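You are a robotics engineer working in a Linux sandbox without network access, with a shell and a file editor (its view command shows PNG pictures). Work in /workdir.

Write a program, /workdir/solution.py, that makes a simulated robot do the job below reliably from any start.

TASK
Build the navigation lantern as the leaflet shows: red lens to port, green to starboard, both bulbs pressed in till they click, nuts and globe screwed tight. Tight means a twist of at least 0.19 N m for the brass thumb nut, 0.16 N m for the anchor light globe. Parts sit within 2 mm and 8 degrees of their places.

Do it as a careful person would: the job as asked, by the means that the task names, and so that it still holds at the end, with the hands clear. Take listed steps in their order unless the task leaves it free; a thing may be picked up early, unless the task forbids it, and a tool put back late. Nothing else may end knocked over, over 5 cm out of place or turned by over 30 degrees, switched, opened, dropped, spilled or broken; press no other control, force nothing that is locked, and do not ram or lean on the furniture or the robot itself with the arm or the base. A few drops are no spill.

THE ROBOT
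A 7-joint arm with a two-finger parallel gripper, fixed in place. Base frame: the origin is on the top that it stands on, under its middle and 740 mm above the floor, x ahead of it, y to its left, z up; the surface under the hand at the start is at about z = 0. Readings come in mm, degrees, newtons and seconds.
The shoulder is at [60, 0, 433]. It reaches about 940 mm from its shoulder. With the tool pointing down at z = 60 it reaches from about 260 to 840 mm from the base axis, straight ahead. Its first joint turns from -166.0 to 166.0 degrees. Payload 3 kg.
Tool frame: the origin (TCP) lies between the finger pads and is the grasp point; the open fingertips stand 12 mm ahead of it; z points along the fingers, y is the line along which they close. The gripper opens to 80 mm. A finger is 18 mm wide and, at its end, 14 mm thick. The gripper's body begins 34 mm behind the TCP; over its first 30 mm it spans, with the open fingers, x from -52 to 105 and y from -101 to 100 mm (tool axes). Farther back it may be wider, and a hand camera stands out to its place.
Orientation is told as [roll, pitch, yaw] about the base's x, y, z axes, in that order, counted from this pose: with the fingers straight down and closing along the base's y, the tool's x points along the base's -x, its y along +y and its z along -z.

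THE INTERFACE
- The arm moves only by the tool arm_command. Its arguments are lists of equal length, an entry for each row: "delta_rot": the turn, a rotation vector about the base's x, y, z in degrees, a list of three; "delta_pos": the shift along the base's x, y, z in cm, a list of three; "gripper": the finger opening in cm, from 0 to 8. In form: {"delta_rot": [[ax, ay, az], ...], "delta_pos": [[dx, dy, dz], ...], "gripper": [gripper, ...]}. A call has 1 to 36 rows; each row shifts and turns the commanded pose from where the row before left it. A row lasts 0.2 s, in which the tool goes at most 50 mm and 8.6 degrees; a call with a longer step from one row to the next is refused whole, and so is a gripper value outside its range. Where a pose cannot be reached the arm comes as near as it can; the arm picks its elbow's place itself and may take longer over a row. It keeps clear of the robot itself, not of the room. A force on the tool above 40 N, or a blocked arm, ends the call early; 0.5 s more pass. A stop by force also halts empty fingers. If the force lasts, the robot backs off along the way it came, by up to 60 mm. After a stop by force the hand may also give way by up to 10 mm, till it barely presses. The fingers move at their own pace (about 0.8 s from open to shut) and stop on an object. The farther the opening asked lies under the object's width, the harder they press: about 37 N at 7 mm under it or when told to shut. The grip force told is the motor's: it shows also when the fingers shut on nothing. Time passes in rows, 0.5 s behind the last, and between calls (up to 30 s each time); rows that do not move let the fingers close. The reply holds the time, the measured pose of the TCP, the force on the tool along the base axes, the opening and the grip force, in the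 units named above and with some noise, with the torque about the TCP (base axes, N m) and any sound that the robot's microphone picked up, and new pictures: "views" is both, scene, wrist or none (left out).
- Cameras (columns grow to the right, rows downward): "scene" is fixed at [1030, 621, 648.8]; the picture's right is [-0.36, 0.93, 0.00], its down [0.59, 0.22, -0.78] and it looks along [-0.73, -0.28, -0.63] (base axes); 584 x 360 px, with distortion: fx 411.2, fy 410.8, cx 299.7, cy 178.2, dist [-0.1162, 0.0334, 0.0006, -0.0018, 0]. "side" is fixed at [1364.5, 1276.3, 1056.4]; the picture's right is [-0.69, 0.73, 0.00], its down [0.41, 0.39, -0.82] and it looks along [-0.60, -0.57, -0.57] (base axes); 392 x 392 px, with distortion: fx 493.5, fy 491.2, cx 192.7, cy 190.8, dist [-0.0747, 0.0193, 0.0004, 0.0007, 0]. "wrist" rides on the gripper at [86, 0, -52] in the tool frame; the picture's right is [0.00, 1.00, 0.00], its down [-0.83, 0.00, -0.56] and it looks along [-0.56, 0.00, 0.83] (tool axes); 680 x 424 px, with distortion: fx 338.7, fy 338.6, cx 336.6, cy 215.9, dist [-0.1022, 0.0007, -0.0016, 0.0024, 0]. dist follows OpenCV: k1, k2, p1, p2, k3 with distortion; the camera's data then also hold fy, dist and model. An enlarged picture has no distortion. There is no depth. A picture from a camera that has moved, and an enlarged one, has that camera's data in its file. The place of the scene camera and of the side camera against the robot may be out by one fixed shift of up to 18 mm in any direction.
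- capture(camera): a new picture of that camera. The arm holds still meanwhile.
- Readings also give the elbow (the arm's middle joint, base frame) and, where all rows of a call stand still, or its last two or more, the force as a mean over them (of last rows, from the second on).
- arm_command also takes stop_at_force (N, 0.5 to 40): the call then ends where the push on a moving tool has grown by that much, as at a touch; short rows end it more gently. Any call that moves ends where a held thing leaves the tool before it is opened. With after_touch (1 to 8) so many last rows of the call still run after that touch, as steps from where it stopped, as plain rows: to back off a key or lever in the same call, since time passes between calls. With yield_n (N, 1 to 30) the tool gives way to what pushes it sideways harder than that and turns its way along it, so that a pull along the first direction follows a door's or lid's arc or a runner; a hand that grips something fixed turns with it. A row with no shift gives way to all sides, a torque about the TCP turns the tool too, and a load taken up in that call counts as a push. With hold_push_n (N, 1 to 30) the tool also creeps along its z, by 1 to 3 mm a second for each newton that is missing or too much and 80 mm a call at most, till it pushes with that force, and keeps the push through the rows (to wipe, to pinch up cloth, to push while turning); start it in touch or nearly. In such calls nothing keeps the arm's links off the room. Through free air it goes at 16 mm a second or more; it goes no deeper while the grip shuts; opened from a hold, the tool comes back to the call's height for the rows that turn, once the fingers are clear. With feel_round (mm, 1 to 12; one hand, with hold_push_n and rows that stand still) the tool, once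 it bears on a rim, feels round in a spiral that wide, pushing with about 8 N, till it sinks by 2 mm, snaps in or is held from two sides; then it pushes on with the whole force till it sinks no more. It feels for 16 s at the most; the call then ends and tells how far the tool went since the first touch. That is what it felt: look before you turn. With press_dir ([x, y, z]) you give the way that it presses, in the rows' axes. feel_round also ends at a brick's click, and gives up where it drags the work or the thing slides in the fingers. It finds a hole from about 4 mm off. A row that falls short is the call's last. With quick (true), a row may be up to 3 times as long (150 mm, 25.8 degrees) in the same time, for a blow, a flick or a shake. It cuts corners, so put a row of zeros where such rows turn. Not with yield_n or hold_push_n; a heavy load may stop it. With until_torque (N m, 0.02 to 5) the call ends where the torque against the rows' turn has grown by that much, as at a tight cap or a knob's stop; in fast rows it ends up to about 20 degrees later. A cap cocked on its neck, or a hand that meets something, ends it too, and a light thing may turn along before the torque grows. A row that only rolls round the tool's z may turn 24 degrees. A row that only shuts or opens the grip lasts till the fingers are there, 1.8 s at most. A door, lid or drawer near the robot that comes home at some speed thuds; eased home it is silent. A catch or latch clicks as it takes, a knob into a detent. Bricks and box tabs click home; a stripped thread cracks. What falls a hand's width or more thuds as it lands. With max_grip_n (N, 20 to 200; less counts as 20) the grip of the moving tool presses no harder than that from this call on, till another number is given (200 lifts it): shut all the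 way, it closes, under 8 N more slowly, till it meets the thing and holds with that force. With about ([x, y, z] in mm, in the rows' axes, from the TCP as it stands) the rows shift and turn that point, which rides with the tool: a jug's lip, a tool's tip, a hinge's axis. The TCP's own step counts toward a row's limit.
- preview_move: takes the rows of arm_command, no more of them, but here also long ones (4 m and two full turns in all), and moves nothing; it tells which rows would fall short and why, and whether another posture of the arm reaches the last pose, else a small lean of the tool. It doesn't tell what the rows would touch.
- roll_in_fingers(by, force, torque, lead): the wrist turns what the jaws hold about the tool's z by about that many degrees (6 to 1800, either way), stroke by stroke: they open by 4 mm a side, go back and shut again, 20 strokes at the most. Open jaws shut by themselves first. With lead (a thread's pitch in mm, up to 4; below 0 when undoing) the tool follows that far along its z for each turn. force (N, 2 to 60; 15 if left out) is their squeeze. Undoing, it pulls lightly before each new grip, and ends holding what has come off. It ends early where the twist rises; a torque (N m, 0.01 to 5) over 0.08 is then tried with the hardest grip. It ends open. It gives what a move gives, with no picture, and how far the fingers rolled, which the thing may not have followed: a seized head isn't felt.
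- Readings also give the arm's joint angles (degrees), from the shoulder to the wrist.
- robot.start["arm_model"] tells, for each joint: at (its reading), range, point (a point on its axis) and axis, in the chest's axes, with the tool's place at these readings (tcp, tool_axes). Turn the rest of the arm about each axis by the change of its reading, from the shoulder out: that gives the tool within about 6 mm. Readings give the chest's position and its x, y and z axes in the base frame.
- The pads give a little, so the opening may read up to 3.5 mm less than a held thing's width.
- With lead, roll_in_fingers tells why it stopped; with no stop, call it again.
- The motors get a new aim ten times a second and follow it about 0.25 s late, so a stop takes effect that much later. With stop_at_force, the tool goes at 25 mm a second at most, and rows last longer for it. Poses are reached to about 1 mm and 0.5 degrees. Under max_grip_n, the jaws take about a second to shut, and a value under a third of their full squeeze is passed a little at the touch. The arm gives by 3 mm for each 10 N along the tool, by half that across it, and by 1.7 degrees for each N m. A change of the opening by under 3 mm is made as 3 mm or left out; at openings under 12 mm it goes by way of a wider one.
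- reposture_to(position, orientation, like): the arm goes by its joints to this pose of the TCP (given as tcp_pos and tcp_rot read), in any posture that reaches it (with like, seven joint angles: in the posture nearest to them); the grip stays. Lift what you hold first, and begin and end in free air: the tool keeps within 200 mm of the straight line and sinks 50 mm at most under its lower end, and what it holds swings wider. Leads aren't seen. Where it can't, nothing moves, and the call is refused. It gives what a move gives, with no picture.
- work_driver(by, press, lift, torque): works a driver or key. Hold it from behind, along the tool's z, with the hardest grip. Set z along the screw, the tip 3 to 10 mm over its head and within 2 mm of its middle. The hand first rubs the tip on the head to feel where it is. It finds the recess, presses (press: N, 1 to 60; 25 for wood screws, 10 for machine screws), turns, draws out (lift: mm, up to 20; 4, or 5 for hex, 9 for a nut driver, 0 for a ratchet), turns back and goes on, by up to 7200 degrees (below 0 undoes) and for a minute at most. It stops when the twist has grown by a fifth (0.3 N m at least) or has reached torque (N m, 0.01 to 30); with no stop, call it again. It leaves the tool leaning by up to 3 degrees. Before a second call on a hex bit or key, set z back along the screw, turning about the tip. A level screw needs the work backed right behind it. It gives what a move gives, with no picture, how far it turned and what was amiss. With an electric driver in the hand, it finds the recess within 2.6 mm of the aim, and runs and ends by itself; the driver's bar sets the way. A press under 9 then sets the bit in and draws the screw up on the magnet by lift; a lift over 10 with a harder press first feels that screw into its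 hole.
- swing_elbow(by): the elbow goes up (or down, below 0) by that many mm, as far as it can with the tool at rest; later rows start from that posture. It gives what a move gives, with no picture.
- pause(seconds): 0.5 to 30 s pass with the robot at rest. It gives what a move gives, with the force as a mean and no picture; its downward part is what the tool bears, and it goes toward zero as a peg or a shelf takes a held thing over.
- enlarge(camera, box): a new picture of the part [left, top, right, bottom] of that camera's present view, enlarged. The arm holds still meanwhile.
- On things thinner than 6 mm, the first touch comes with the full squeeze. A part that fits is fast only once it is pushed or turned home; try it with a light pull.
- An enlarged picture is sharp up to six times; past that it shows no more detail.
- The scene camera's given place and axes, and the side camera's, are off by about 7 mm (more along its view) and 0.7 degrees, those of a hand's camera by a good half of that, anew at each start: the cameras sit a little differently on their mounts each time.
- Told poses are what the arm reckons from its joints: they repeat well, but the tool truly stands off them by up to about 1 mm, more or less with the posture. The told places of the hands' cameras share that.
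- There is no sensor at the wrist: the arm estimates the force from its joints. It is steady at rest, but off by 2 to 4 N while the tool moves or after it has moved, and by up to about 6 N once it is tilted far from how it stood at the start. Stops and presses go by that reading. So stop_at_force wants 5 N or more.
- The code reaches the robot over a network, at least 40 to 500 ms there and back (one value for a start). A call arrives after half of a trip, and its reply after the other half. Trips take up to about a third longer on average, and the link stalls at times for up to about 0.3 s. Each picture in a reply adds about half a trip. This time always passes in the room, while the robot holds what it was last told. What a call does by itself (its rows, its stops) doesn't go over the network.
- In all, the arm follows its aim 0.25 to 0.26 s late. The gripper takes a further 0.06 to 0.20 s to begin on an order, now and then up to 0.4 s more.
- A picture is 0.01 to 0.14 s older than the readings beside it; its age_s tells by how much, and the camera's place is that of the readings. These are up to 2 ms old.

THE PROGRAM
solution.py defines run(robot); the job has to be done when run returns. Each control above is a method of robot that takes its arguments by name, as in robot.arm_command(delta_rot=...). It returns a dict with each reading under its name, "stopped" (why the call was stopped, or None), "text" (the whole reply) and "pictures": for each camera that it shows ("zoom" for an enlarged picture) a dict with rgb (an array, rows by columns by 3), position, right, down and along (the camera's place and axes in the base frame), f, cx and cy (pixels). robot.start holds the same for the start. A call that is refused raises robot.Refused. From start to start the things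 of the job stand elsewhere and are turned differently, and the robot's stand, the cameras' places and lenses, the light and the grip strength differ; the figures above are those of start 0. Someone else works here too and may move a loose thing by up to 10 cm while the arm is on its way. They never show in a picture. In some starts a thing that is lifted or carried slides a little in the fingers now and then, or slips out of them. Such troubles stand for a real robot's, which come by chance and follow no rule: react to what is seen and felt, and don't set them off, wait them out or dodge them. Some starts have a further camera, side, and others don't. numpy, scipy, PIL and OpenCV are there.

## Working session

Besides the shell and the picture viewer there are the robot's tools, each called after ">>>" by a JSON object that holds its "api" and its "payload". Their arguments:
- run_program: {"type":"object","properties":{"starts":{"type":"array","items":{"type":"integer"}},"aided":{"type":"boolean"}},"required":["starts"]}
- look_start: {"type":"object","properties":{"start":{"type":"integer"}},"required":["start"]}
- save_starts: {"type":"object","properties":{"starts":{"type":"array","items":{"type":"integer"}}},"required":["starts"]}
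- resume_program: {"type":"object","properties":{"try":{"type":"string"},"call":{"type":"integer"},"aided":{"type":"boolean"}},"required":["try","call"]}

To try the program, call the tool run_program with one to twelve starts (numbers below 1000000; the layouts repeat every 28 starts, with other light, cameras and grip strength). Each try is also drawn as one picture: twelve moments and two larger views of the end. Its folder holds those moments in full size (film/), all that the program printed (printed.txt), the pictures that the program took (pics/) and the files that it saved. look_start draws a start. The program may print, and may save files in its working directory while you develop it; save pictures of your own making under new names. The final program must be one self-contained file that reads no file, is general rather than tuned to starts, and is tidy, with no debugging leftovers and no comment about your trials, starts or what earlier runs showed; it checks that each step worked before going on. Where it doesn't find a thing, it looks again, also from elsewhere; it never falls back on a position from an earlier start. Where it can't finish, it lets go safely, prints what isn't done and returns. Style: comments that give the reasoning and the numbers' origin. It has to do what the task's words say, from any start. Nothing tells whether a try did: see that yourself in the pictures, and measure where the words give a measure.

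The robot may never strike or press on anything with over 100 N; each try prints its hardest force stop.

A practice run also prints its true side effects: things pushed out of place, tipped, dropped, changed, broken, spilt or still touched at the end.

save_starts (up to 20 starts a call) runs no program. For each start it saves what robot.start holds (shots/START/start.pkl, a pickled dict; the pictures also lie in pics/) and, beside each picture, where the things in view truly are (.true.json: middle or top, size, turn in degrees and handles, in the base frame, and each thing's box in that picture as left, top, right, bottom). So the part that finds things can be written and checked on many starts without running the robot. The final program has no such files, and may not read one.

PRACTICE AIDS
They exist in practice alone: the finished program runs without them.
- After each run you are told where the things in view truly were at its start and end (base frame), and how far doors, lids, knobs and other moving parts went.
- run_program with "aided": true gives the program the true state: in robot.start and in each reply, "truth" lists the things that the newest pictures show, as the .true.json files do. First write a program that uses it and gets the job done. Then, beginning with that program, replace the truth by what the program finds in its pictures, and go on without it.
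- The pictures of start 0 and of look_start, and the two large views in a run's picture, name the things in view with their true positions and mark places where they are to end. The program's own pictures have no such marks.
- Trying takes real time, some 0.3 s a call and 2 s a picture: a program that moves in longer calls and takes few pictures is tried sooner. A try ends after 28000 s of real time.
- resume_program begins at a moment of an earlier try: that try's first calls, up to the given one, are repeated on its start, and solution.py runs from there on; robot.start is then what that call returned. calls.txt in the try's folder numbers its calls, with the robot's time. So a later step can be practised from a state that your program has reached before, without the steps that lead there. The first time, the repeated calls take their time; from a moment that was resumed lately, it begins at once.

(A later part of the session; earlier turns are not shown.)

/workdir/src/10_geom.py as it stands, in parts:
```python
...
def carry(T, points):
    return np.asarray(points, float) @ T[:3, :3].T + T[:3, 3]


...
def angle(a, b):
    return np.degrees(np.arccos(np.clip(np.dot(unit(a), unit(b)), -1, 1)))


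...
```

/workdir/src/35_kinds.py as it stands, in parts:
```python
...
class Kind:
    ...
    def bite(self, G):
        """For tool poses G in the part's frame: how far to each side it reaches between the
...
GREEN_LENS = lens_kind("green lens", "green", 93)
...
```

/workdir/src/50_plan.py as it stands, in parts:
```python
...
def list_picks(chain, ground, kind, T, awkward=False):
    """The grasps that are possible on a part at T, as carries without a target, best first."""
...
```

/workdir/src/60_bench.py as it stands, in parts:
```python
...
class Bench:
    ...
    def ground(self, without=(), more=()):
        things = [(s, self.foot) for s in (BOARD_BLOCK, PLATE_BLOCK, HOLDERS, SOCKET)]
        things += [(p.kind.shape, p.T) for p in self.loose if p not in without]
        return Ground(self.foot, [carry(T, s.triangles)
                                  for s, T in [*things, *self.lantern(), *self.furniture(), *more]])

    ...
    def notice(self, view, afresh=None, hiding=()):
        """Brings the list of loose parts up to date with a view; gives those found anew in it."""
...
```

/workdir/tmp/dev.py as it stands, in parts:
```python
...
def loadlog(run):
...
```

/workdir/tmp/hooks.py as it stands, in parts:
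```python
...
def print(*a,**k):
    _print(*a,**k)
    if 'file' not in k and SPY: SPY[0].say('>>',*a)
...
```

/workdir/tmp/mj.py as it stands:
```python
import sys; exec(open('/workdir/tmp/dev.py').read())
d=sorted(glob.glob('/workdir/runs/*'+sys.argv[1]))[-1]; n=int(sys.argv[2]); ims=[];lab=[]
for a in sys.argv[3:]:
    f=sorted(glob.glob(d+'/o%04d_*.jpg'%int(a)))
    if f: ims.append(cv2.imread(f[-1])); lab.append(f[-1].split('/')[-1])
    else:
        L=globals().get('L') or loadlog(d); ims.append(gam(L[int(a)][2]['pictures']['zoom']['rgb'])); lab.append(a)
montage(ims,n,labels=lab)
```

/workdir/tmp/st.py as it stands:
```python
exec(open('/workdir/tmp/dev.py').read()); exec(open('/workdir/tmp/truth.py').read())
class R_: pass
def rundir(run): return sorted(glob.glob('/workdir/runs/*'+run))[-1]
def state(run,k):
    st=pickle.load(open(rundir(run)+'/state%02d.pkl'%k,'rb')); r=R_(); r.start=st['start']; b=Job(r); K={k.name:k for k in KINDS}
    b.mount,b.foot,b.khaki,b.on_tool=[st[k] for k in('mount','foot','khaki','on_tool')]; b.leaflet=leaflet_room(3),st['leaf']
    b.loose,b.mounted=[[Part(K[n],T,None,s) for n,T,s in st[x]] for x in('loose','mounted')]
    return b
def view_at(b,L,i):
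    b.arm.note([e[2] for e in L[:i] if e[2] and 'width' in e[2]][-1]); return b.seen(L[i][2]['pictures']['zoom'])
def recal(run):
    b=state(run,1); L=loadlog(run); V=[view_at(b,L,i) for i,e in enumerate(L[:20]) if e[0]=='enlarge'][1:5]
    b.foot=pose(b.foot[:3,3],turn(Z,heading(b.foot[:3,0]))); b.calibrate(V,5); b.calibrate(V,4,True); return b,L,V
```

>>> {"api": "run_program", "payload": {"starts": [3,16,18,26,7,9,11,19]}}

```text
start 3: the program ran to its end; ended at 687 s after 413 calls; force stops 0; side effects: none; picture: runs/030_start3/film.png
truly, at the start (base frame, mm): light screen middle [184.0, -152.0, 32.0], turned 62.0 degrees; light screen middle [452.0, -96.0, 32.0], turned -72.0 degrees; red side lens middle [164.0, 102.0, 32.0], turned -122.0 degrees; white stern lens middle [318.0, 170.0, 32.0], turned -59.0 degrees; green side lens middle [188.0, -70.0, 32.0], turned -144.0 degrees; lantern deck middle [369.0, -405.0, 18.0], turned -90.0 degrees; large lantern bulb middle [307.0, 19.0, 21.0], turned 56.0 degrees; small lantern bulb middle [275.0, -359.0, 18.0], turned 65.0 degrees; brass thumb nut middle [180.0, -377.0, 17.0], turned 178.0 degrees; brass thumb nut middle [164.0, -505.0, 17.0], turned 111.0 degrees; brass thumb nut middle [210.0, -471.0, 17.0], turned -90.0 degrees; anchor light globe middle [277.0, -521.0, 37.0], turned -173.0 degrees; lantern leaflet middle [593.0, -238.0, 133.0], turned -90.0 degrees; lantern foot middle [320.0, -205.0, 58.0], turned -90.0 degrees; lantern kit board middle [295.0, -205.0, 9.0], turned -90.0 degrees
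truly, at the end (base frame, mm): light screen middle [308.0, -176.0, 68.0], turned 112.0 degrees; light screen middle [308.0, -234.0, 68.0], turned -112.0 degrees; red side lens middle [338.0, -177.0, 68.0], turned 57.0 degrees; white stern lens middle [291.0, -206.0, 68.0], turned -180.0 degrees; green side lens middle [338.0, -232.0, 68.0], turned -56.0 degrees; lantern deck middle [369.0, -405.0, 18.0], turned -90.0 degrees; large lantern bulb middle [320.0, -205.0, 65.0], turned -22.0 degrees; small lantern bulb middle [276.0, -360.0, 18.0], turned -24.0 degrees; brass thumb nut middle [180.0, -377.0, 17.0], turned 178.0 degrees; brass thumb nut middle [164.0, -505.0, 17.0], turned 111.0 degrees; brass thumb nut middle [210.0, -471.0, 17.0], turned -90.0 degrees; anchor light globe middle [277.0, -521.0, 37.0], turned -173.0 degrees; lantern foot middle [320.0, -205.0, 58.0], turned -90.0 degrees; lantern kit board middle [295.0, -205.0, 9.0], turned -90.0 degrees; lantern leaflet middle [593.0, -238.0, 133.0], turned -90.0 degrees
Trouble: the red lens is no longer as it was seen
reached 7 t682 real 1164 calls 411

start 16: the program ran to its end; ended at 535 s after 333 calls; force stops 0; side effects: none; picture: runs/030_start16/film.png
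truly, at the start (base frame, mm): light screen middle [366.0, 163.0, 32.0], turned 26.0 degrees; light screen middle [574.0, -68.0, 32.0], turned 30.0 degrees; red side lens middle [578.0, 387.0, 12.0], turned 133.0 degrees; white stern lens middle [712.0, 332.0, 32.0], turned -57.0 degrees; green side lens middle [795.0, 257.0, 32.0], turned 86.0 degrees; lantern deck middle [398.0, -123.0, 18.0], turned -135.0 degrees; large lantern bulb middle [731.0, 107.0, 21.0], turned -107.0 degrees; small lantern bulb middle [332.0, -226.0, 28.0], turned -135.0 degrees; brass thumb nut middle [293.0, -56.0, 17.0], turned -34.0 degrees; brass thumb nut middle [293.0, 55.0, 17.0], turned -23.0 degrees; brass thumb nut middle [203.0, -66.0, 17.0], turned -7.0 degrees; anchor light globe middle [233.0, -216.0, 37.0], turned 126.0 degrees; lantern foot middle [506.0, 53.0, 58.0], turned -135.0 degrees; lantern kit board middle [488.0, 71.0, 9.0], turned -135.0 degrees; lantern leaflet middle [668.0, -159.0, 133.0], turned -133.0 degrees
truly, at the end (base frame, mm): light screen middle [476.0, 41.0, 68.0], turned -158.0 degrees; light screen middle [518.0, 82.0, 68.0], turned 67.0 degrees; red side lens middle [537.0, 59.0, 68.0], turned 11.0 degrees; white stern lens middle [485.0, 74.0, 68.0], turned 135.0 degrees; green side lens middle [500.0, 21.0, 68.0], turned -101.0 degrees; lantern deck middle [398.0, -123.0, 18.0], turned -135.0 degrees; large lantern bulb middle [506.0, 53.0, 65.0], turned 127.0 degrees; small lantern bulb middle [332.0, -226.0, 28.0], turned -135.0 degrees; brass thumb nut middle [293.0, -56.0, 17.0], turned -34.0 degrees; brass thumb nut middle [293.0, 55.0, 17.0], turned -23.0 degrees; brass thumb nut middle [203.0, -66.0, 17.0], turned -7.0 degrees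; anchor light globe middle [233.0, -216.0, 37.0], turned 126.0 degrees; lantern foot middle [506.0, 53.0, 58.0], turned -135.0 degrees; lantern kit board middle [488.0, 71.0, 9.0], turned -135.0 degrees; lantern leaflet middle [668.0, -159.0, 133.0], turned -133.0 degrees
reached 7 t531 real 978 calls 331

start 18: the program ran to its end; ended at 33 s after 20 calls; force stops 0; side effects: none; picture: runs/030_start18/film.png
truly, at the start (base frame, mm): light screen middle [198.0, 511.0, 32.0], turned -13.0 degrees; light screen middle [257.0, 547.0, 32.0], turned 86.0 degrees; red side lens middle [96.0, 736.0, 8.0], turned 45.0 degrees; white stern lens middle [309.0, 722.0, 32.0], turned 101.0 degrees; green side lens middle [406.0, 657.0, 32.0], turned 116.0 degrees; lantern deck middle [369.0, 195.0, 18.0], turned -90.0 degrees; large lantern bulb middle [446.0, 522.0, 21.0], turned -72.0 degrees; small lantern bulb middle [284.0, 183.0, 18.0], turned -56.0 degrees; brass thumb nut middle [158.0, 222.0, 17.0], turned -57.0 degrees; brass thumb nut middle [262.0, 232.0, 17.0], turned 149.0 degrees; brass thumb nut middle [210.0, 129.0, 17.0], turned -90.0 degrees; anchor light globe middle [305.0, 78.0, 37.0], turned -67.0 degrees; lantern leaflet middle [591.0, 337.0, 133.0], turned -87.0 degrees; lantern foot middle [320.0, 395.0, 58.0], turned -90.0 degrees; lantern kit board middle [295.0, 395.0, 9.0], turned -90.0 degrees
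truly, at the end (base frame, mm): light screen middle [198.0, 511.0, 32.0], turned -13.0 degrees; light screen middle [257.0, 547.0, 32.0], turned 86.0 degrees; red side lens middle [96.0, 736.0, 8.0], turned 45.0 degrees; white stern lens middle [309.0, 722.0, 32.0], turned 101.0 degrees; green side lens middle [406.0, 657.0, 32.0], turned 116.0 degrees; lantern deck middle [369.0, 195.0, 18.0], turned -90.0 degrees; large lantern bulb middle [446.0, 522.0, 21.0], turned -72.0 degrees; small lantern bulb middle [284.0, 183.0, 18.0], turned -56.0 degrees; brass thumb nut middle [158.0, 222.0, 17.0], turned -57.0 degrees; brass thumb nut middle [262.0, 232.0, 17.0], turned 149.0 degrees; brass thumb nut middle [210.0, 129.0, 17.0], turned -90.0 degrees; anchor light globe middle [305.0, 78.0, 37.0], turned -67.0 degrees; lantern leaflet middle [591.0, 337.0, 133.0], turned -87.0 degrees; lantern foot middle [320.0, 395.0, 58.0], turned -90.0 degrees; lantern kit board middle [295.0, 395.0, 9.0], turned -90.0 degrees
Trouble: 8.02 is not a number from 0 to 8
Trouble: 8.02 is not a number from 0 to 8
Trouble: 8.02 is not a number from 0 to 8
Trouble: 8.02 is not a number from 0 to 8
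Trouble: 8.02 is not a number from 0 to 8
Trouble: 8.02 is not a number from 0 to 8
Trouble: 8.02 is not a number from 0 to 8
Trouble: 8.02 is not a number from 0 to 8
Trouble: 8.02 is not a number from 0 to 8
Trouble: 8.02 is not a number from 0 to 8
NOT DONE 0 find the lantern's foot and its parts
Trouble: 8.02 is not a number from 0 to 8
Trouble: 8.02 is not a number from 0 to 8
Trouble: 8.02 is not a number from 0 to 8
Trouble: 8.02 is not a number from 0 to 8
Trouble: 8.02 is not a number from 0 to 8
Trouble: 8.02 is not a number from 0 to 8
Trouble: 8.02 is not a number from 0 to 8
Trouble: 8.02 is not a number from 0 to 8
Trouble: 8.02 is not a number from 0 to 8
Trouble: 8.02 is not a number from 0 to 8

start 26: the program ran to its end; ended at 2935 s after 2128 calls; force stops 0; side effects: none; picture: runs/030_start26/film.png
truly, at the start (base frame, mm): light screen middle [173.0, 500.0, 32.0], turned -25.0 degrees; light screen middle [280.0, 615.0, 32.0], turned 51.0 degrees; red side lens middle [316.0, 747.0, 32.0], turned 77.0 degrees; white stern lens middle [199.0, 644.0, 32.0], turned -3.0 degrees; green side lens middle [119.0, 616.0, 12.0], turned -151.0 degrees; lantern deck middle [369.0, 195.0, 18.0], turned -90.0 degrees; large lantern bulb middle [450.0, 483.0, 21.0], turned 84.0 degrees; small lantern bulb middle [335.0, 105.0, 18.0], turned -59.0 degrees; brass thumb nut middle [145.0, 265.0, 17.0], turned 160.0 degrees; brass thumb nut middle [279.0, 207.0, 17.0], turned 57.0 degrees; brass thumb nut middle [278.0, 116.0, 17.0], turned 161.0 degrees; anchor light globe middle [263.0, 49.0, 37.0], turned 104.0 degrees; lantern foot middle [320.0, 395.0, 58.0], turned -90.0 degrees; lantern kit board middle [295.0, 395.0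, 9.0], turned -90.0 degrees; lantern leaflet middle [581.0, 432.0, 133.0], turned -90.0 degrees
truly, at the end (base frame, mm): light screen middle [308.0, 424.0, 68.0], turned 113.0 degrees; light screen middle [308.0, 366.0, 68.0], turned -113.0 degrees; red side lens middle [339.0, 422.0, 68.0], turned 56.0 degrees; white stern lens middle [291.0, 396.0, 68.0], turned -180.0 degrees; green side lens middle [338.0, 368.0, 68.0], turned -56.0 degrees; lantern deck middle [369.0, 195.0, 18.0], turned -90.0 degrees; large lantern bulb middle [320.0, 395.0, 65.0], turned -19.0 degrees; small lantern bulb middle [335.0, 105.0, 18.0], turned -59.0 degrees; brass thumb nut middle [145.0, 265.0, 17.0], turned 160.0 degrees; brass thumb nut middle [279.0, 207.0, 17.0], turned 57.0 degrees; brass thumb nut middle [278.0, 116.0, 17.0], turned 161.0 degrees; anchor light globe middle [263.0, 49.0, 37.0], turned 104.0 degrees; lantern foot middle [320.0, 395.0, 58.0], turned -90.0 degrees; lantern kit board middle [295.0, 395.0, 9.0], turned -90.0 degrees; lantern leaflet middle [581.0, 432.0, 133.0], turned -90.0 degrees
truly, parts that move: blue mailer front wall turns from 90 (shut) to 0 (open) degrees: 0 at the start, 0 to 0 on the way, 0 at the end
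Trouble: the green lens never came to stand where it can be taken
Trouble: the green lens never came to stand where it can be taken
Trouble: the green lens never came to stand where it can be taken
Trouble: the green lens never came to stand where it can be taken
Trouble: the green lens never came to stand where it can be taken
Trouble: the green lens never came to stand where it can be taken
Trouble: the green lens never came to stand where it can be taken
Trouble: the green lens never came to stand where it can be taken
reached 7 t2930 real 4421 calls 2126

start 7: the program ran to its end; ended at 487 s after 291 calls; force stops 0; side effects: none; picture: runs/030_start7/film.png
truly, at the start (base frame, mm): light screen middle [406.0, 133.0, 32.0], turned -171.0 degrees; light screen middle [669.0, 178.0, 32.0], turned -103.0 degrees; red side lens middle [754.0, 285.0, 32.0], turned -143.0 degrees; white stern lens middle [523.0, 428.0, 23.0], turned 143.0 degrees; green side lens middle [489.0, 331.0, 28.0], turned -130.0 degrees; lantern deck middle [399.0, -123.0, 18.0], turned -135.0 degrees; large lantern bulb middle [638.0, 116.0, 21.0], turned -133.0 degrees; small lantern bulb middle [353.0, -41.0, 18.0], turned 89.0 degrees; brass thumb nut middle [267.0, 44.0, 17.0], turned 178.0 degrees; brass thumb nut middle [331.0, 10.0, 17.0], turned 21.0 degrees; brass thumb nut middle [240.0, -57.0, 17.0], turned -135.0 degrees; anchor light globe middle [208.0, -153.0, 37.0], turned -117.0 degrees
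truly, at the end (base frame, mm): light screen middle [518.0, 82.0, 68.0], turned 68.0 degrees; light screen middle [476.0, 41.0, 68.0], turned -158.0 degrees; red side lens middle [537.0, 60.0, 68.0], turned 11.0 degrees; white stern lens middle [485.0, 74.0, 68.0], turned 135.0 degrees; green side lens middle [500.0, 21.0, 68.0], turned -101.0 degrees; lantern deck middle [399.0, -123.0, 18.0], turned -135.0 degrees; large lantern bulb middle [506.0, 53.0, 65.0], turned 108.0 degrees; small lantern bulb middle [353.0, -41.0, 18.0], turned 89.0 degrees; brass thumb nut middle [267.0, 44.0, 17.0], turned 178.0 degrees; brass thumb nut middle [331.0, 10.0, 17.0], turned 21.0 degrees; brass thumb nut middle [240.0, -57.0, 17.0], turned -135.0 degrees; anchor light globe middle [208.0, -153.0, 37.0], turned -117.0 degrees; lantern foot middle [506.0, 53.0, 58.0], turned -135.0 degrees; lantern kit board middle [488.0, 71.0, 9.0], turned -135.0 degrees; lantern leaflet middle [706.0, -131.0, 133.0], turned -133.0 degrees
truly, parts that move: blue mailer left front ear turns from 90 (shut) to 0 (open) degrees: -0 at the start, -0 to -0 on the way, -0 at the end
reached 7 t482 real 928 calls 289

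start 9: the program ran to its end; ended at 620 s after 349 calls; force stops 0; side effects: none; picture: runs/030_start9/film.png
truly, at the start (base frame, mm): light screen middle [627.0, 517.0, 6.0], turned -25.0 degrees; light screen middle [399.0, 146.0, 32.0], turned 150.0 degrees; red side lens middle [667.0, 440.0, 32.0], turned -8.0 degrees; white stern lens middle [749.0, 300.0, 32.0], turned -104.0 degrees; green side lens middle [746.0, 229.0, 32.0], turned 7.0 degrees; lantern deck middle [195.0, 231.0, 18.0], turned 180.0 degrees; large lantern bulb middle [536.0, 348.0, 21.0], turned 143.0 degrees; small lantern bulb middle [248.0, 351.0, 18.0], turned 77.0 degrees; brass thumb nut middle [251.0, 449.0, 17.0], turned 156.0 degrees; brass thumb nut middle [81.0, 434.0, 17.0], turned 164.0 degrees; brass thumb nut middle [138.0, 409.0, 17.0], turned -147.0 degrees; anchor light globe middle [54.0, 343.0, 37.0], turned -144.0 degrees; lantern foot middle [395.0, 280.0, 58.0], turned 180.0 degrees; lantern kit board middle [395.0, 305.0, 9.0], turned 180.0 degrees; lantern leaflet middle [390.0, 15.0, 133.0], turned -179.0 degrees
truly, at the end (base frame, mm): light screen middle [366.0, 292.0, 68.0], turned 158.0 degrees; light screen middle [424.0, 292.0, 68.0], turned 23.0 degrees; red side lens middle [422.0, 262.0, 68.0], turned -33.0 degrees; white stern lens middle [396.0, 309.0, 68.0], turned 90.0 degrees; green side lens middle [368.0, 261.0, 68.0], turned -146.0 degrees; lantern deck middle [195.0, 231.0, 18.0], turned 180.0 degrees; large lantern bulb middle [395.0, 280.0, 65.0], turned 136.0 degrees; small lantern bulb middle [250.0, 351.0, 18.0], turned -12.0 degrees; brass thumb nut middle [251.0, 449.0, 17.0], turned 156.0 degrees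; brass thumb nut middle [81.0, 434.0, 17.0], turned 164.0 degrees; brass thumb nut middle [138.0, 409.0, 17.0], turned -147.0 degrees; anchor light globe middle [54.0, 343.0, 37.0], turned -144.0 degrees; lantern foot middle [395.0, 280.0, 58.0], turned 180.0 degrees; lantern kit board middle [395.0, 305.0, 9.0], turned 180.0 degrees; lantern leaflet middle [390.0, 15.0, 133.0], turned -179.0 degrees
Trouble: stopped on the way: the held thing left the tool; the commanded pose is now the measured one
reached 7 t615 real 1136 calls 347

start 11: the program ran to its end; ended at 464 s after 320 calls; force stops 1, the hardest at 40 N; side effects: none; picture: runs/030_start11/film.png
truly, at the start (base frame, mm): light screen middle [396.0, 421.0, 32.0], turned -26.0 degrees; light screen middle [601.0, 323.0, 32.0], turned -154.0 degrees; red side lens middle [759.0, 427.0, 32.0], turned -124.0 degrees; white stern lens middle [659.0, 414.0, 32.0], turned -22.0 degrees; green side lens middle [566.0, 424.0, 32.0], turned 154.0 degrees; lantern deck middle [195.0, 231.0, 18.0], turned 180.0 degrees; large lantern bulb middle [600.0, 183.0, 21.0], turned 65.0 degrees; small lantern bulb middle [67.0, 440.0, 18.0], turned -42.0 degrees; brass thumb nut middle [245.0, 456.0, 17.0], turned 127.0 degrees; brass thumb nut middle [177.0, 427.0, 17.0], turned 166.0 degrees; brass thumb nut middle [10.0, 373.0, 17.0], turned -91.0 degrees; anchor light globe middle [18.0, 306.0, 37.0], turned 117.0 degrees; lantern leaflet middle [414.0, 16.0, 133.0], turned 179.0 degrees; lantern foot middle [395.0, 280.0, 58.0], turned 180.0 degrees; lantern kit board middle [395.0, 305.0, 9.0], turned 180.0 degrees
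truly, at the end (base frame, mm): light screen middle [424.0, 292.0, 68.0], turned 22.0 degrees; light screen middle [366.0, 292.0, 68.0], turned 158.0 degrees; red side lens middle [422.0, 262.0, 68.0], turned -34.0 degrees; white stern lens middle [396.0, 309.0, 68.0], turned 90.0 degrees; green side lens middle [368.0, 262.0, 68.0], turned -146.0 degrees; lantern deck middle [195.0, 231.0, 18.0], turned 180.0 degrees; large lantern bulb middle [395.0, 280.0, 65.0], turned 80.0 degrees; small lantern bulb middle [66.0, 439.0, 18.0], turned -131.0 degrees; brass thumb nut middle [245.0, 456.0, 17.0], turned 127.0 degrees; brass thumb nut middle [177.0, 427.0, 17.0], turned 166.0 degrees; brass thumb nut middle [10.0, 373.0, 17.0], turned -91.0 degrees; anchor light globe middle [18.0, 306.0, 37.0], turned 117.0 degrees; lantern foot middle [395.0, 280.0, 58.0], turned 180.0 degrees; lantern kit board middle [395.0, 305.0, 9.0], turned 180.0 degrees; lantern leaflet middle [414.0, 16.0, 133.0], turned 179.0 degrees
reached 7 t460 real 881 calls 318

start 19: the program ran to its end; ended at 743 s after 394 calls; force stops 0; side effects: none; picture: runs/030_start19/film.png
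truly, at the start (base frame, mm): light screen middle [767.0, -394.0, 32.0], turned -57.0 degrees; light screen middle [446.0, -446.0, 32.0], turned -73.0 degrees; red side lens middle [727.0, -304.0, 32.0], turned 178.0 degrees; white stern lens middle [740.0, -223.0, 32.0], turned -32.0 degrees; green side lens middle [592.0, -158.0, 32.0], turned -68.0 degrees; lantern deck middle [195.0, -369.0, 18.0], turned 180.0 degrees; large lantern bulb middle [511.0, -458.0, 21.0], turned -175.0 degrees; small lantern bulb middle [187.0, -263.0, 18.0], turned -112.0 degrees; brass thumb nut middle [256.0, -264.0, 17.0], turned -18.0 degrees; brass thumb nut middle [231.0, -142.0, 17.0], turned 77.0 degrees; brass thumb nut middle [139.0, -240.0, 17.0], turned -128.0 degrees; anchor light globe middle [16.0, -207.0, 37.0], turned -16.0 degrees; lantern leaflet middle [377.0, -598.0, 133.0], turned 178.0 degrees; lantern foot middle [395.0, -320.0, 58.0], turned 180.0 degrees; lantern kit board middle [395.0, -295.0, 9.0], turned 180.0 degrees
truly, at the end (base frame, mm): light screen middle [366.0, -308.0, 68.0], turned 158.0 degrees; light screen middle [424.0, -308.0, 68.0], turned 23.0 degrees; red side lens middle [422.0, -338.0, 68.0], turned -33.0 degrees; white stern lens middle [395.0, -291.0, 68.0], turned 90.0 degrees; green side lens middle [368.0, -338.0, 68.0], turned -146.0 degrees; lantern deck middle [195.0, -369.0, 18.0], turned 180.0 degrees; large lantern bulb middle [395.0, -320.0, 65.0], turned -138.0 degrees; small lantern bulb middle [187.0, -263.0, 18.0], turned -112.0 degrees; brass thumb nut middle [256.0, -264.0, 17.0], turned -18.0 degrees; brass thumb nut middle [231.0, -142.0, 17.0], turned 77.0 degrees; brass thumb nut middle [139.0, -240.0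, 17.0], turned -128.0 degrees; anchor light globe middle [16.0, -207.0, 37.0], turned -16.0 degrees; lantern foot middle [395.0, -320.0, 58.0], turned 180.0 degrees; lantern kit board middle [395.0, -295.0, 9.0], turned 180.0 degrees; lantern leaflet middle [377.0, -598.0, 133.0], turned 178.0 degrees
truly, parts that move: blue mailer left front ear turns from 90 (shut) to 0 (open) degrees: -0 at the start, -0 to -0 on the way, -0 at the end
Trouble: the screen does not go into its place
reached 7 t737 real 1573 calls 392
```

```bash
cd /workdir; grep -h "RIBS" runs/030_start*/trace.txt | cut -c10- | head -70 | tr '\n' ';'; echo; n=$(grep "STATE 5" runs/030_start26/trace.txt | awk '{print $NF}'); W=170 ./trc 030_start26 $n 99999 | awk '/^[0-9]/{n=$1} /#/{print n, $0}' | grep -v "foot\|notice" | head -42
```

```text
 [0.5,12.600000381469727] up 1.0; [0.5,11.0] up 1.0; [0.4000000059604645,10.0] up 1.0; [0.699999988079071,12.899999618530273] up 1.0; [0.6000000238418579,7.900000095367432] up 0.0; [1.0,6.800000190734863] up 0.0; [0.800000011920929,7.400000095367432] up -0.0; [0.30000001192092896,8.800000190734863] up 1.0; [0.6000000238418579,4.800000190734863] up 1.0; [1.2000000476837158,12.199999809265137] up 1.0; [0.30000001192092896,10.899999618530273] up 1.0; [0.4000000059604645,13.5] up 1.0; [0.699999988079071,13.0] up 1.0; [0.699999988079071,3.700000047683716] up 1.0; [0.6000000238418579,4.599999904632568] up 1.0; [5.300000190734863,0.8999999761581421] up -0.0; [0.800000011920929,4.800000190734863] up 0.0; [0.8999999761581421,5.400000095367432] up 0.0; [0.8999999761581421,5.400000095367432] up 0.0; [0.800000011920929,5.300000190734863] up 0.0; [0.8999999761581421,5.099999904632568] up 0.0; [0.800000011920929,4.900000095367432] up 0.0; [0.800000011920929,4.900000095367432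] up 0.0; [0.800000011920929,5.099999904632568] up 0.0; [0.800000011920929,4.699999809265137] up 0.0; [0.8999999761581421,5.099999904632568] up 0.0; [0.8999999761581421,5.199999809265137] up 0.0; [0.699999988079071,5.0] up 0.0; [0.699999988079071,4.900000095367432] up 0.0; [0.800000011920929,5.099999904632568] up 0.0; [0.800000011920929,5.0] up 0.0; [0.699999988079071,4.900000095367432] up 0.0; [0.800000011920929,4.599999904632568] up -0.0; [0.800000011920929,5.0] up 0.0; [0.800000011920929,4.699999809265137] up 0.0; [0.800000011920929,5.099999904632568] up 0.0; [0.800000011920929,5.199999809265137] up 0.0; [0.800000011920929,4.5] up 0.0; [0.699999988079071,5.099999904632568] up 0.0; [0.800000011920929,4.900000095367432] up 0.0; [0.699999988079071,5.0] up 0.0; [0.800000011920929,4.699999809265137] up 0.0; [0.800000011920929,4.699999809265137] up 0.0; [0.699999988079071,4.699999809265137] up 0.0; [0.800000011920929,5.099999904632568] up 0.0; [0.8999999761581421,4.900000095367432] up 0.0; [0.800000011920929,4.900000095367432] up 0.0; [0.699999988079071,5.0] up 0.0; [0.699999988079071,4.699999809265137] up 0.0; [0.800000011920929,5.0] up 0.0; [0.699999988079071,4.699999809265137] up 0.0; [0.800000011920929,4.800000190734863] up 0.0; [0.800000011920929,5.199999809265137] up 0.0; [0.699999988079071,5.099999904632568] up 0.0; [0.800000011920929,5.0] up 0.0; [0.800000011920929,4.900000095367432] up 0.0; [0.800000011920929,5.099999904632568] up 0.0; [0.800000011920929,5.0] up 0.0; [0.800000011920929,5.099999904632568] up 0.0; [0.800000011920929,5.0] up 0.0; [0.699999988079071,4.800000190734863] up 0.0; [0.699999988079071,4.599999904632568] up 0.0; [0.800000011920929,4.300000190734863] up 0.0; [0.800000011920929,5.300000190734863] up 0.0; [0.699999988079071,4.599999904632568] up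 0.0; [0.800000011920929,4.699999809265137] up 0.0; [0.699999988079071,5.300000190734863] up 0.0; [0.699999988079071,4.699999809265137] up 0.0; [0.800000011920929,4.900000095367432] up 0.0; [0.800000011920929,4.900000095367432] up 0.0;
207    # sits red lens 0.97 [ 0.2 -0.1 -0.4 -0.5 -0.1  0.1]
207    # DONE 4 set the red lens in to port t347 real 644
207    # STATE 5 call 207
214    # RIBS [5.300000190734863,0.8999999761581421] up -0.0
214    # plan 0.7s green lens cost 4.5 final False w45 o57 T0 tilt 3>7 to [253.4,620.4,-15.6] r1
223    # inhand green lens 1.00 [ 0.3  0.1  0.2  0.1 -0.3 -0.3] w 44.7 
228    # inhand green lens 0.95 [ 0.3  0.1  0.2 -0.5 -0.  -0.8] w 44.7 
238    # RIBS [0.800000011920929,4.800000190734863] up 0.0
238    # plan 0.4s green lens cost 3.1 final False w45 o57 T0 tilt 7>7 to [253.4,620.4,-15.6] r1
247    # inhand green lens 0.96 [-0.2  0.1 -0.1  0.3  0.8  0.3] w 44.7 
251    # inhand green lens 0.94 [-0.2  0.2 -0.1 -0.4  0.7 -0.4] w 44.7 
261    # RIBS [0.8999999761581421,5.400000095367432] up 0.0
261    # plan 0.4s green lens cost 3.2 final False w45 o57 T0 tilt 7>7 to [253.4,620.4,-15.6] r1
270    # inhand green lens 0.95 [ 0.   0.  -0.   0.6  0.9  0.4] w 44.7 
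274    # inhand green lens 0.94 [-0.   0.1 -0.  -0.5  0.6 -0.4] w 44.7 
284    # RIBS [0.8999999761581421,5.400000095367432] up 0.0
284    # plan 0.4s green lens cost 3.2 final False w45 o57 T0 tilt 7>7 to [253.4,620.4,-15.6] r1
293    # inhand green lens 0.95 [0.2 0.1 0.1 0.1 0.6 0. ] w 44.7 
297    # inhand green lens 0.93 [ 0.2  0.1  0.1 -0.5  0.5 -0.4] w 44.7 
307    # RIBS [0.800000011920929,5.300000190734863] up 0.0
307    # plan 0.4s green lens cost 3.1 final False w45 o57 T0 tilt 7>7 to [253.4,620.4,-15.6] r1
316    # inhand green lens 0.96 [0.2 0.  0.1 0.2 0.9 0.1] w 44.7 
320    # inhand green lens 0.94 [ 0.2  0.1  0.1 -0.4  0.6 -0.4] w 44.7 
330    # RIBS [0.8999999761581421,5.099999904632568] up 0.0
330    # plan 0.4s green lens cost 3.2 final False w45 o57 T0 tilt 7>7 to [253.4,620.4,-15.6] r1
339    # inhand green lens 0.95 [0.1 0.  0.1 0.6 0.7 0.4] w 44.5 
343    # inhand green lens 0.93 [ 0.1  0.1  0.1 -0.3  0.7 -0.3] w 44.5 
353    # RIBS [0.800000011920929,4.900000095367432] up 0.0
353    # plan 0.4s green lens cost 3.1 final False w45 o57 T0 tilt 7>7 to [253.4,620.4,-15.6] r1
362    # inhand green lens 0.95 [0.2 0.  0.1 0.4 0.7 0. ] w 44.7 
366    # inhand green lens 0.94 [ 0.2  0.1  0.1 -0.2  0.5 -0.3] w 44.7 
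376    # RIBS [0.800000011920929,4.900000095367432] up 0.0
376    # plan 0.4s green lens cost 3.2 final False w45 o57 T0 tilt 7>7 to [253.4,620.4,-15.6] r1
385    # inhand green lens 0.98 [ 0.1  0.  -0.   0.2  0.8  0.1] w 44.5 
389    # inhand green lens 0.94 [ 0.   0.1 -0.  -0.3  0.6 -0.3] w 44.5 
399    # RIBS [0.800000011920929,5.099999904632568] up 0.0
399    # plan 0.4s green lens cost 3.2 final False w45 o57 T0 tilt 7>7 to [253.4,620.4,-15.6] r1
408    # inhand green lens 0.97 [ 0.  -0.   0.   0.6  1.   0.4] w 44.5 
412    # inhand green lens 0.93 [-0.1  0.1 -0.  -0.4  0.7 -0.4] w 44.5 
415    # >> Trouble: the green lens never came to stand where it can be taken
423    # RIBS [0.800000011920929,4.699999809265137] up 0.0
423    # plan 0.4s green lens cost 3.2 final False w45 o57 T0 tilt 7>7 to [253.4,620.4,-15.6] r1
```

```bash
cd /workdir && for r in 16 26; do n=$(W=170 ./trc 030_start$r | awk '/^[0-9]/{n=$1} /plan.*lens.*w58/{print n; exit}'); W=175 ./trc 030_start$r $n $((n+19)) | grep -v "pause\|LOOK\|notice\|RIBS" | cut -c1-175; done
cat > tmp/q6.py <<'E'
exec(open('/workdir/tmp/st.py').read())
L=loadlog('030_start26'); b=state('030_start26',5)
for n in (235,258):
  b.loose=[p for p in b.loose if p.kind is not GREEN_LENS]; p=[p for p in b.notice(view_at(b,L,n)) if p.kind is GREEN_LENS][0]
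  g=b.ground([p]); print(p.T[:3].round(2).tolist(), carry(p.T,p.kind.shape.corners)[:,2].min(), b.foot[2,3])
  for aw in (False,True):
    P=[c for c in list_picks(b.chain,g,p.kind,p.T,aw) if c.width>50]
    print(aw,len(P),sorted({(round(angle((p.T@c.reach)[:3,2],-Z)),round(float(p.kind.bite(c.reach[None])[1][0]),1)) for c in P})[:24])
E
python tmp/q6.py
```

```text
   # plan 0.2s red lens cost 16.6 final False w58 o70 T1 tilt 45>45 to [708.5,230.2,9.0] r0
210 {n: 1,d: [0.0,0.0,30.0],g: 80.0} -> t349 p[584.8,355.0,120.2] r[0.0,15.0,-164.9] F[0.3,-0.6,0.6] w79.7 g0.1  
211 JUMP -> t352 p[605.2,374.5,99.0] r[0.0,44.9,99.8] F[1.4,-0.8,-1.0] w79.7 g0.1  
212 {n: 1,d: [0.0,0.0,-15.0],g: 80.0} -> t353 p[605.3,374.4,84.7] r[0.0,44.9,99.8] F[1.7,-0.9,0.5] w79.7 g0.0  
215 {n: 1,d: [0.0,0.0,0.0],g: 70.0} -> t356 p[605.0,374.1,84.3] r[0.1,44.9,99.4] F[1.3,-1.1,0.2] w69.8 g0.1  
216 {n: 18,d: [-2.3,-0.4,-62.7],r: [0.1,-0.2,0.3],g: 70.0,stop_at_force: 8} -> t360 p[603.4,374.1,24.0] r[0.0,44.9,99.8] F[2.5,-0.1,7.3] w69.4 g0.0  
217 {n: 1,d: [0.0,0.0,0.0],g: 0.0,max_grip_n: 30} -> t362 p[603.3,374.6,24.0] r[0.0,45.0,99.8] F[2.5,-0.8,7.3] w57.0 g27.5  
218 {n: 4,d: [0.0,0.0,60.0],g: 0.0} -> t363 p[602.4,373.6,80.8] r[0.0,44.9,99.8] F[0.7,-1.4,0.1] w57.0 g27.4  
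   # inhand red lens 0.92 [-0.3  0.  -0.2 -0.1 -0.  -0.1] w 57.0 
221 {n: 2,d: [0.0,0.0,60.0],g: 0.0} -> t366 p[602.4,373.7,140.5] r[0.1,45.0,99.8] F[1.0,-2.0,-0.8] w57.0 g27.7  
222 JUMP -> t370 p[728.1,196.7,148.3] r[-0.2,-45.0,120.3] F[-0.6,0.8,0.7] w57.0 g27.5  
223 {n: 3,d: [0.0,0.0,-75.0],g: 0.0} -> t371 p[727.8,196.4,73.2] r[0.1,-45.0,119.8] F[1.2,1.2,0.9] w57.0 g27.1  
   # inhand red lens 0.92 [-0.3  0.  -0.1 -0.   0.1 -0.1] w 57.0 
226 {n: 15,d: [0.8,-1.2,-36.0],r: [0.0,0.0,-0.1],g: 0.0,stop_at_force: 6} -> t376 p[728.6,195.4,41.9] r[0.1,-45.0,119.8] F[-0.7,1.9,1.5] w57.0 g27.2 STOP@14
227 {n: 1,d: [0.0,0.0,0.0],g: 65.0} -> t377 p[728.6,195.4,41.9] r[0.1,-45.0,119.8] F[-0.3,2.1,0.9] w64.6 g0.0  
228 {n: 4,d: [0.0,0.0,60.0],g: 65.0} -> t379 p[728.2,195.4,101.5] r[0.2,-44.9,119.8] F[-0.4,0.4,-0.6] w64.6 g0.2  
   # plan 0.5s red lens cost 2.9 final False w58 o70 T0 tilt 7>7 to [305.1,652.9,9.2] r0
158 JUMP -> t282 p[314.9,742.9,100.9] r[-0.3,7.5,-103.3] F[-0.1,0.0,-0.1] w79.6 g0.0  
161 {n: 1,d: [0.0,0.0,0.0],g: 70.0} -> t285 p[314.9,742.8,100.9] r[-0.2,7.4,-103.2] F[0.1,0.2,-0.3] w70.2 g0.1  
162 {n: 16,d: [-0.1,-0.8,-60.5],r: [-0.0,-0.0,-0.2],g: 70.0,stop_at_force: 8} -> t288 p[314.9,742.0,39.9] r[-0.2,7.4,-103.7] F[0.8,-1.1,1.0] w70.2 g0.0  
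163 {n: 1,d: [0.0,0.0,0.0],g: 0.0,max_grip_n: 30} -> t290 p[314.8,742.0,39.7] r[-0.2,7.4,-103.7] F[0.9,-1.3,1.0] w58.2 g27.6  
164 {n: 4,d: [0.0,0.0,60.0],g: 0.0} -> t292 p[314.9,741.8,100.4] r[-0.2,7.4,-103.8] F[-0.5,-0.6,-0.2] w58.2 g28.2  
   # inhand red lens 0.94 [-0.   0.2 -0.1 -0.1 -0.  -0.3] w 58.2 
167 JUMP -> t294 p[309.5,679.9,103.4] r[0.0,7.4,-100.2] F[-0.1,-0.2,0.8] w58.2 g28.0  
168 {n: 1,d: [0.0,0.0,-30.0],g: 0.0} -> t295 p[310.4,680.2,74.6] r[0.0,7.5,-100.2] F[0.4,-1.0,0.9] w58.2 g27.7  
   # inhand red lens 0.95 [-0.   0.4 -0.1 -0.1  0.2  0.2] w 58.2 
171 {n: 15,d: [-0.4,-0.0,-37.2],r: [-0.3,0.1,0.2],g: 0.0,stop_at_force: 6} -> t300 p[309.4,680.0,39.7] r[0.0,7.5,-99.7] F[0.1,-0.9,1.6] w58.2 g27.7 STOP@15
172 {n: 1,d: [0.0,0.0,0.0],g: 66.2} -> t301 p[309.4,680.0,39.6] r[0.0,7.4,-99.8] F[0.4,-1.1,1.3] w66.1 g0.1  
173 {n: 4,d: [0.0,0.0,60.0],g: 66.2} -> t303 p[309.0,679.4,99.7] r[0.0,7.4,-99.7] F[-0.5,-0.6,-0.1] w66.1 g0.1  
174 JUMP -> t304 p[317.0,707.0,134.3] r[-0.1,0.0,-105.0] F[-0.6,-0.3,1.1] w66.1 g0.2  
175 {n: 1,d: [0.0,0.0,0.0],g: 80.0} -> t305 p[317.1,707.0,134.1] r[-0.1,0.1,-105.0] F[-0.7,-0.4,1.0] w80.0 g0.1  
[[-0.0, -0.64, -0.77, 287.56], [0.0, 0.77, -0.64, 649.75], [1.0, -0.0, -0.0, -16.66]] 8.076219261468871 -0.009250099470026793
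False 6 [(0, 1.6), (7, 1.2), (8, 1.4)]
True 52 [(0, 1.6), (7, 1.2), (7, 1.3), (7, 1.4), (8, 1.3), (8, 1.4), (15, 1.2), (15, 1.3), (22, 1.2)]
[[-0.0, -0.64, -0.77, 287.61], [0.0, 0.77, -0.64, 649.8], [1.0, -0.0, -0.0, -16.87]] 7.859538672245616 -0.009250099470026793
False 4 [(0, 1.4), (7, 1.2)]
True 26 [(0, 1.4), (7, 1.2)]
```

```bash
cd /workdir && n=$(grep -n "above 40\|40 N" runs/030_start11/trace.txt | head -1 | cut -d: -f2 | cut -d' ' -f1); echo $n; W=230 ./trc 030_start11 $((n-8)) $((n+6)) | grep -v "pause\|LOOK"; echo; n=$(W=170 ./trc 030_start19 | awk '/^[0-9]/{n=$1} /Trouble: the screen/{print n; exit}'); W=170 ./trc 030_start19 $((n-100)) $((n+50)) | awk '/^[0-9]/{n=$1} /#/{print n, $0}' | grep -v "foot\|notice" | cut -c1-130
```

```text
158
   # inhand screen 0.86 [ 0.3  0.  -0.  -0.   1.3 -0.3] w 4.2 
   # foot [-0.05  0.43 -0.41 -0.01  0.07 -0.02]
154 {n: 2,d: [-8.0,-3.5,0.0],r: [5.5,-11.8,-0.3],g: 0.0} -> t241 p[422.4,291.3,140.0] r[0.2,-1.2,22.4] F[-1.0,-0.2,1.0] w4.2 g31.3  
155 {n: 8,d: [0.0,0.0,-37.1],g: 0.0,stop_at_force: 8} -> t243 p[422.2,291.8,103.5] r[0.4,-1.2,22.4] F[0.0,-0.2,0.4] w4.2 g32.2  
156 {n: 3,d: [0.2,-0.1,0.0],g: 0.0} -> t244 p[422.5,291.1,102.9] r[0.3,-1.1,22.4] F[-0.6,-0.4,-0.1] w4.2 g31.8  
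157 {n: 3,d: [0.0,0.3,0.0],g: 0.0} -> t245 p[422.7,291.6,103.1] r[0.4,-1.2,22.4] F[-0.6,-0.2,1.0] w4.2 g31.8  
158 {n: 9,d: [0.0,0.0,-13.3],g: 0.0,stop_at_force: 8} -> t248 p[423.3,291.7,92.9] r[0.3,-1.5,22.4] F[0.9,-0.9,2.0] w4.2 g32.6 stopped in row 9: the force on the tool passed its limit at 40 N (the readings are from after the stop);
   # lower screen True off [-0.7,-0.2,-0.5] calls 4
   # inhand screen 0.97 [-0.1 -0.  -0.3 -0.4  0.3 -0.2] w 4.2 
   # put_in screen height -0.1 calls 9
161 {n: 1,d: [0.0,0.0,0.0],g: 12.2} -> t250 p[423.4,291.8,92.9] r[0.4,-1.4,22.4] F[0.5,-0.9,1.2] w12.1 g0.1   | stops so far: 1, the hardest at 40 N
162 {n: 3,d: [0.0,0.0,45.0],g: 12.2} -> t251 p[422.9,291.4,137.8] r[0.4,-1.5,22.4] F[-1.0,-0.6,0.6] w12.1 g0.1  stops so far: 1, the hardest at 40 N
163 JUMP -> t252 p[424.4,292.3,130.8] r[0.1,-0.2,30.2] F[-0.9,-0.1,0.7] w12.1 g0.0  stops so far: 1, the hardest at 40 N
164 {n: 1,d: [0.0,0.0,0.0],g: 80.0} -> t253 p[424.4,292.3,130.9] r[0.1,-0.2,30.1] F[-0.8,0.1,0.7] w80.0 g0.1   | stops so far: 1, the hardest at 40 N

57    # inhand large bulb 0.96 [ 0.1 -0.   0.   0.2  0.1 -0.5] w 22.6 
66    # lower large bulb True off [0.2,0.2,1.1] calls 6
68    # inhand large bulb 0.95 [  4.4  -0.   -0.3  -0.9 -18.7  -1.5] w 22.6 SLID
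68    # put_in large bulb height 3.4 calls 11
71    # DONE 1 press the large bulb in t160 real 323
71    # STATE 2 call 71
82    # plan 0.1s screen cost 2.4 final True w5 o17 T0 tilt 0>0 to [423.9,-308.2,45.3] r0
91    # inhand screen 0.99 [-0.2  0.  -0.2 -0.1 -0.3  0.1] w 5.1 
94    # inhand screen 1.00 [-0.2  0.1 -0.2 -0.1 -0.4  0. ] w 5.1 
104    # lower screen True off [-0.6,0.3,0.1] calls 7
106    # inhand screen 1.00 [  1.1   0.    2.5   0.1 -28.    0.2] w 5.1 SLID
109    # inhand screen 0.81 [ 0.8 -0.   0.   0.7  1.8  1.2] w 5.1 
113    # lower screen False off [14.0,0.7,28.4] calls 1
115    # inhand screen 0.97 [ 5.1  0.  -0.4  0.  10.7  1.5] w 5.1 SLID
118    # inhand screen 0.93 [ 0.5 -0.3  0.1 -0.2  0.7  1.1] w 5.1 
126    # lower screen False off [1.6,-0.0,2.8] calls 5
128    # inhand screen 0.97 [-0.6  0.1 -0.  -0.1 -0.4 -0.9] w 5.1 
131    # inhand screen 0.86 [ 0.2  0.   0.2 -0.1  1.3 -0.2] w 5.1 
137    # lower screen False off [1.2,-0.6,1.9] calls 3
139    # inhand screen 0.97 [-0.6  0.2  0.  -0.3 -0.5 -0.7] w 5.1 
142    # inhand screen 0.88 [0.4 0.  0.1 0.  1.  0.1] w 5.1 
150    # lower screen False off [4.0,0.8,2.2] calls 5
152    # inhand screen 0.90 [-1.8 -0.  -0.6  0.2 -4.7 -0.9] w 5.1 SLID
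155    # inhand screen 0.84 [ 0.3  0.1 -0.   0.2  1.8  0.5] w 5.1 
155    # >> Trouble: the screen does not go into its place
159    # inhand screen 0.85 [0.3 0.1 0.  0.2 1.9 0.5] w 5.1 
159    # REPLAN False [624.6,-340.2,8.8]
163    # inhand screen 0.91 [-0.6  0.1  1.7 -0.2  8.6 -0.2] w 5.1 SLID
163    # REPLAN False [624.6,-340.2,8.8]
168    # inhand screen 0.90 [-0.5  0.1 -0.2 -0.   1.  -0.2] w 5.1 
175    # plan 0.1s screen cost 1.3 final True w5 o17 T0 tilt 0>0 to [423.9,-308.2,45.3] r0
184    # inhand screen 1.00 [ 0.1  0.1 -0.1 -0.1 -0.5  0.1] w 5.1 
187    # inhand screen 1.00 [ 0.1  0.  -0.1 -0.1 -0.3  0.1] w 5.1 
196    # lower screen True off [-0.1,-0.1,0.2] calls 6
198    # inhand screen 1.00 [  1.4   0.1   2.    0.  -27.6  -0.1] w 5.1 SLID
201    # inhand screen 1.00 [ 0.8 -0.1 -1.1 -0.  21.2  0.7] w 5.1 SLID
```

```bash
cd /workdir && W=200 ./trc 030_start19 94 107 | grep -v "pause\|LOOK"; W=200 ./trc 030_start19 187 250 | grep  "#" | grep -v notice; python tmp/mj.py 030_start19 2 94 106 128 198
```

```text
   # inhand screen 1.00 [-0.2  0.1 -0.2 -0.1 -0.4  0. ] w 5.1 
   # foot [-0.12  0.6  -0.26  0.02 -0.01 -0.05]
97 {n: 1,d: [0.8,0.1,0.0],r: [-0.3,0.5,-0.0],g: 0.0} -> t209 p[422.3,-309.0,173.0] r[-0.1,0.7,22.5] F[-0.2,-0.6,-0.4] w5.1 g32.3  
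98 {n: 17,d: [0.0,0.0,-80.6],g: 0.0,stop_at_force: 8} -> t213 p[422.6,-308.8,92.2] r[-0.1,0.6,22.5] F[-0.5,-1.2,0.9] w5.1 g32.2  
99 {n: 3,d: [-0.1,-0.1,0.0],g: 0.0} -> t215 p[422.7,-308.9,92.6] r[-0.1,0.6,22.5] F[-0.1,-1.2,0.3] w5.1 g32.0  
100 {n: 3,d: [-0.2,-0.1,0.0],g: 0.0} -> t216 p[422.9,-309.2,92.9] r[-0.1,0.6,22.5] F[-0.2,-1.7,-0.2] w5.1 g31.7  
101 {n: 3,d: [-0.3,0.1,0.0],g: 0.0} -> t218 p[422.0,-309.5,92.2] r[-0.1,0.6,22.5] F[-0.6,-0.3,0.2] w5.1 g31.9  
102 {n: 3,d: [0.2,0.2,0.0],g: 0.0} -> t219 p[422.4,-308.9,92.7] r[-0.1,0.6,22.5] F[0.5,-0.2,0.5] w5.1 g32.6  
103 {n: 9,d: [0.0,0.0,-13.3],g: 0.0,stop_at_force: 8} -> t221 p[422.6,-308.9,86.0] r[-0.1,0.6,22.5] F[0.4,-0.3,-1.0] w5.1 g31.6 STOP@6
104 {n: 2,d: [0.0,0.0,0.0],g: 0.0,hold_push_n: 8,feel_round: 2.5} -> t228 p[422.8,-308.5,81.5] r[-0.4,0.8,21.9] F[-0.1,-1.2,-0.6] w5.1 g31.6 stopped in row 2: it sank and bears again, or is held from 
   # lower screen True off [-0.6,0.3,0.1] calls 7
   # inhand screen 1.00 [  1.1   0.    2.5   0.1 -28.    0.2] w 5.1 SLID
107 {n: 10,d: [0.0,0.0,90.8],g: 0.0} -> t233 p[422.3,-308.0,172.7] r[-0.4,0.8,21.9] F[-0.3,-0.5,-0.2] w5.1 g32.2  
   # inhand screen 1.00 [ 0.1  0.  -0.1 -0.1 -0.3  0.1] w 5.1 
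   # foot [-0.04  0.43 -0.35  0.02 -0.   -0.03]
   # lower screen True off [-0.1,-0.1,0.2] calls 6
   # inhand screen 1.00 [  1.4   0.1   2.    0.  -27.6  -0.1] w 5.1 SLID
   # inhand screen 1.00 [ 0.8 -0.1 -1.1 -0.  21.2  0.7] w 5.1 SLID
   # foot [-0.22  0.41 -0.23  0.   -0.   -0.03]
   # lower screen True off [-0.6,0.5,1.2] calls 4
   # inhand screen 0.80 [-0.9  0.1 -1.1  0.1  0.7 -0.6] w 5.1 SLID
   # put_in screen height 2.1 calls 23
   # sits screen 0.99 [ 0.2  0.2 -0.5  0.   0.5  0.5]
   # DONE 2 set the port screen in t421 real 963
   # STATE 3 call 217
   # plan 0.5s screen cost 7.5 final False w27 o39 T0 tilt 30>30 to [674.6,-390.2,8.8] r0
   # inhand screen 0.97 [ 0.1 -0.   0.  -0.1  0.   0.4] w 27.3 
   # inhand screen 0.99 [ 0.  -0.   0.  -0.   0.1  0.2] w 27.3 
   # plan 0.1s screen cost 1.7 final True w5 o17 T0 tilt 0>0 to [365.2,-308.2,45.3] r0
   # inhand screen 0.95 [ 0.2  0.1  0.1  0.1 -0.8  0.4] w 5.1 
```

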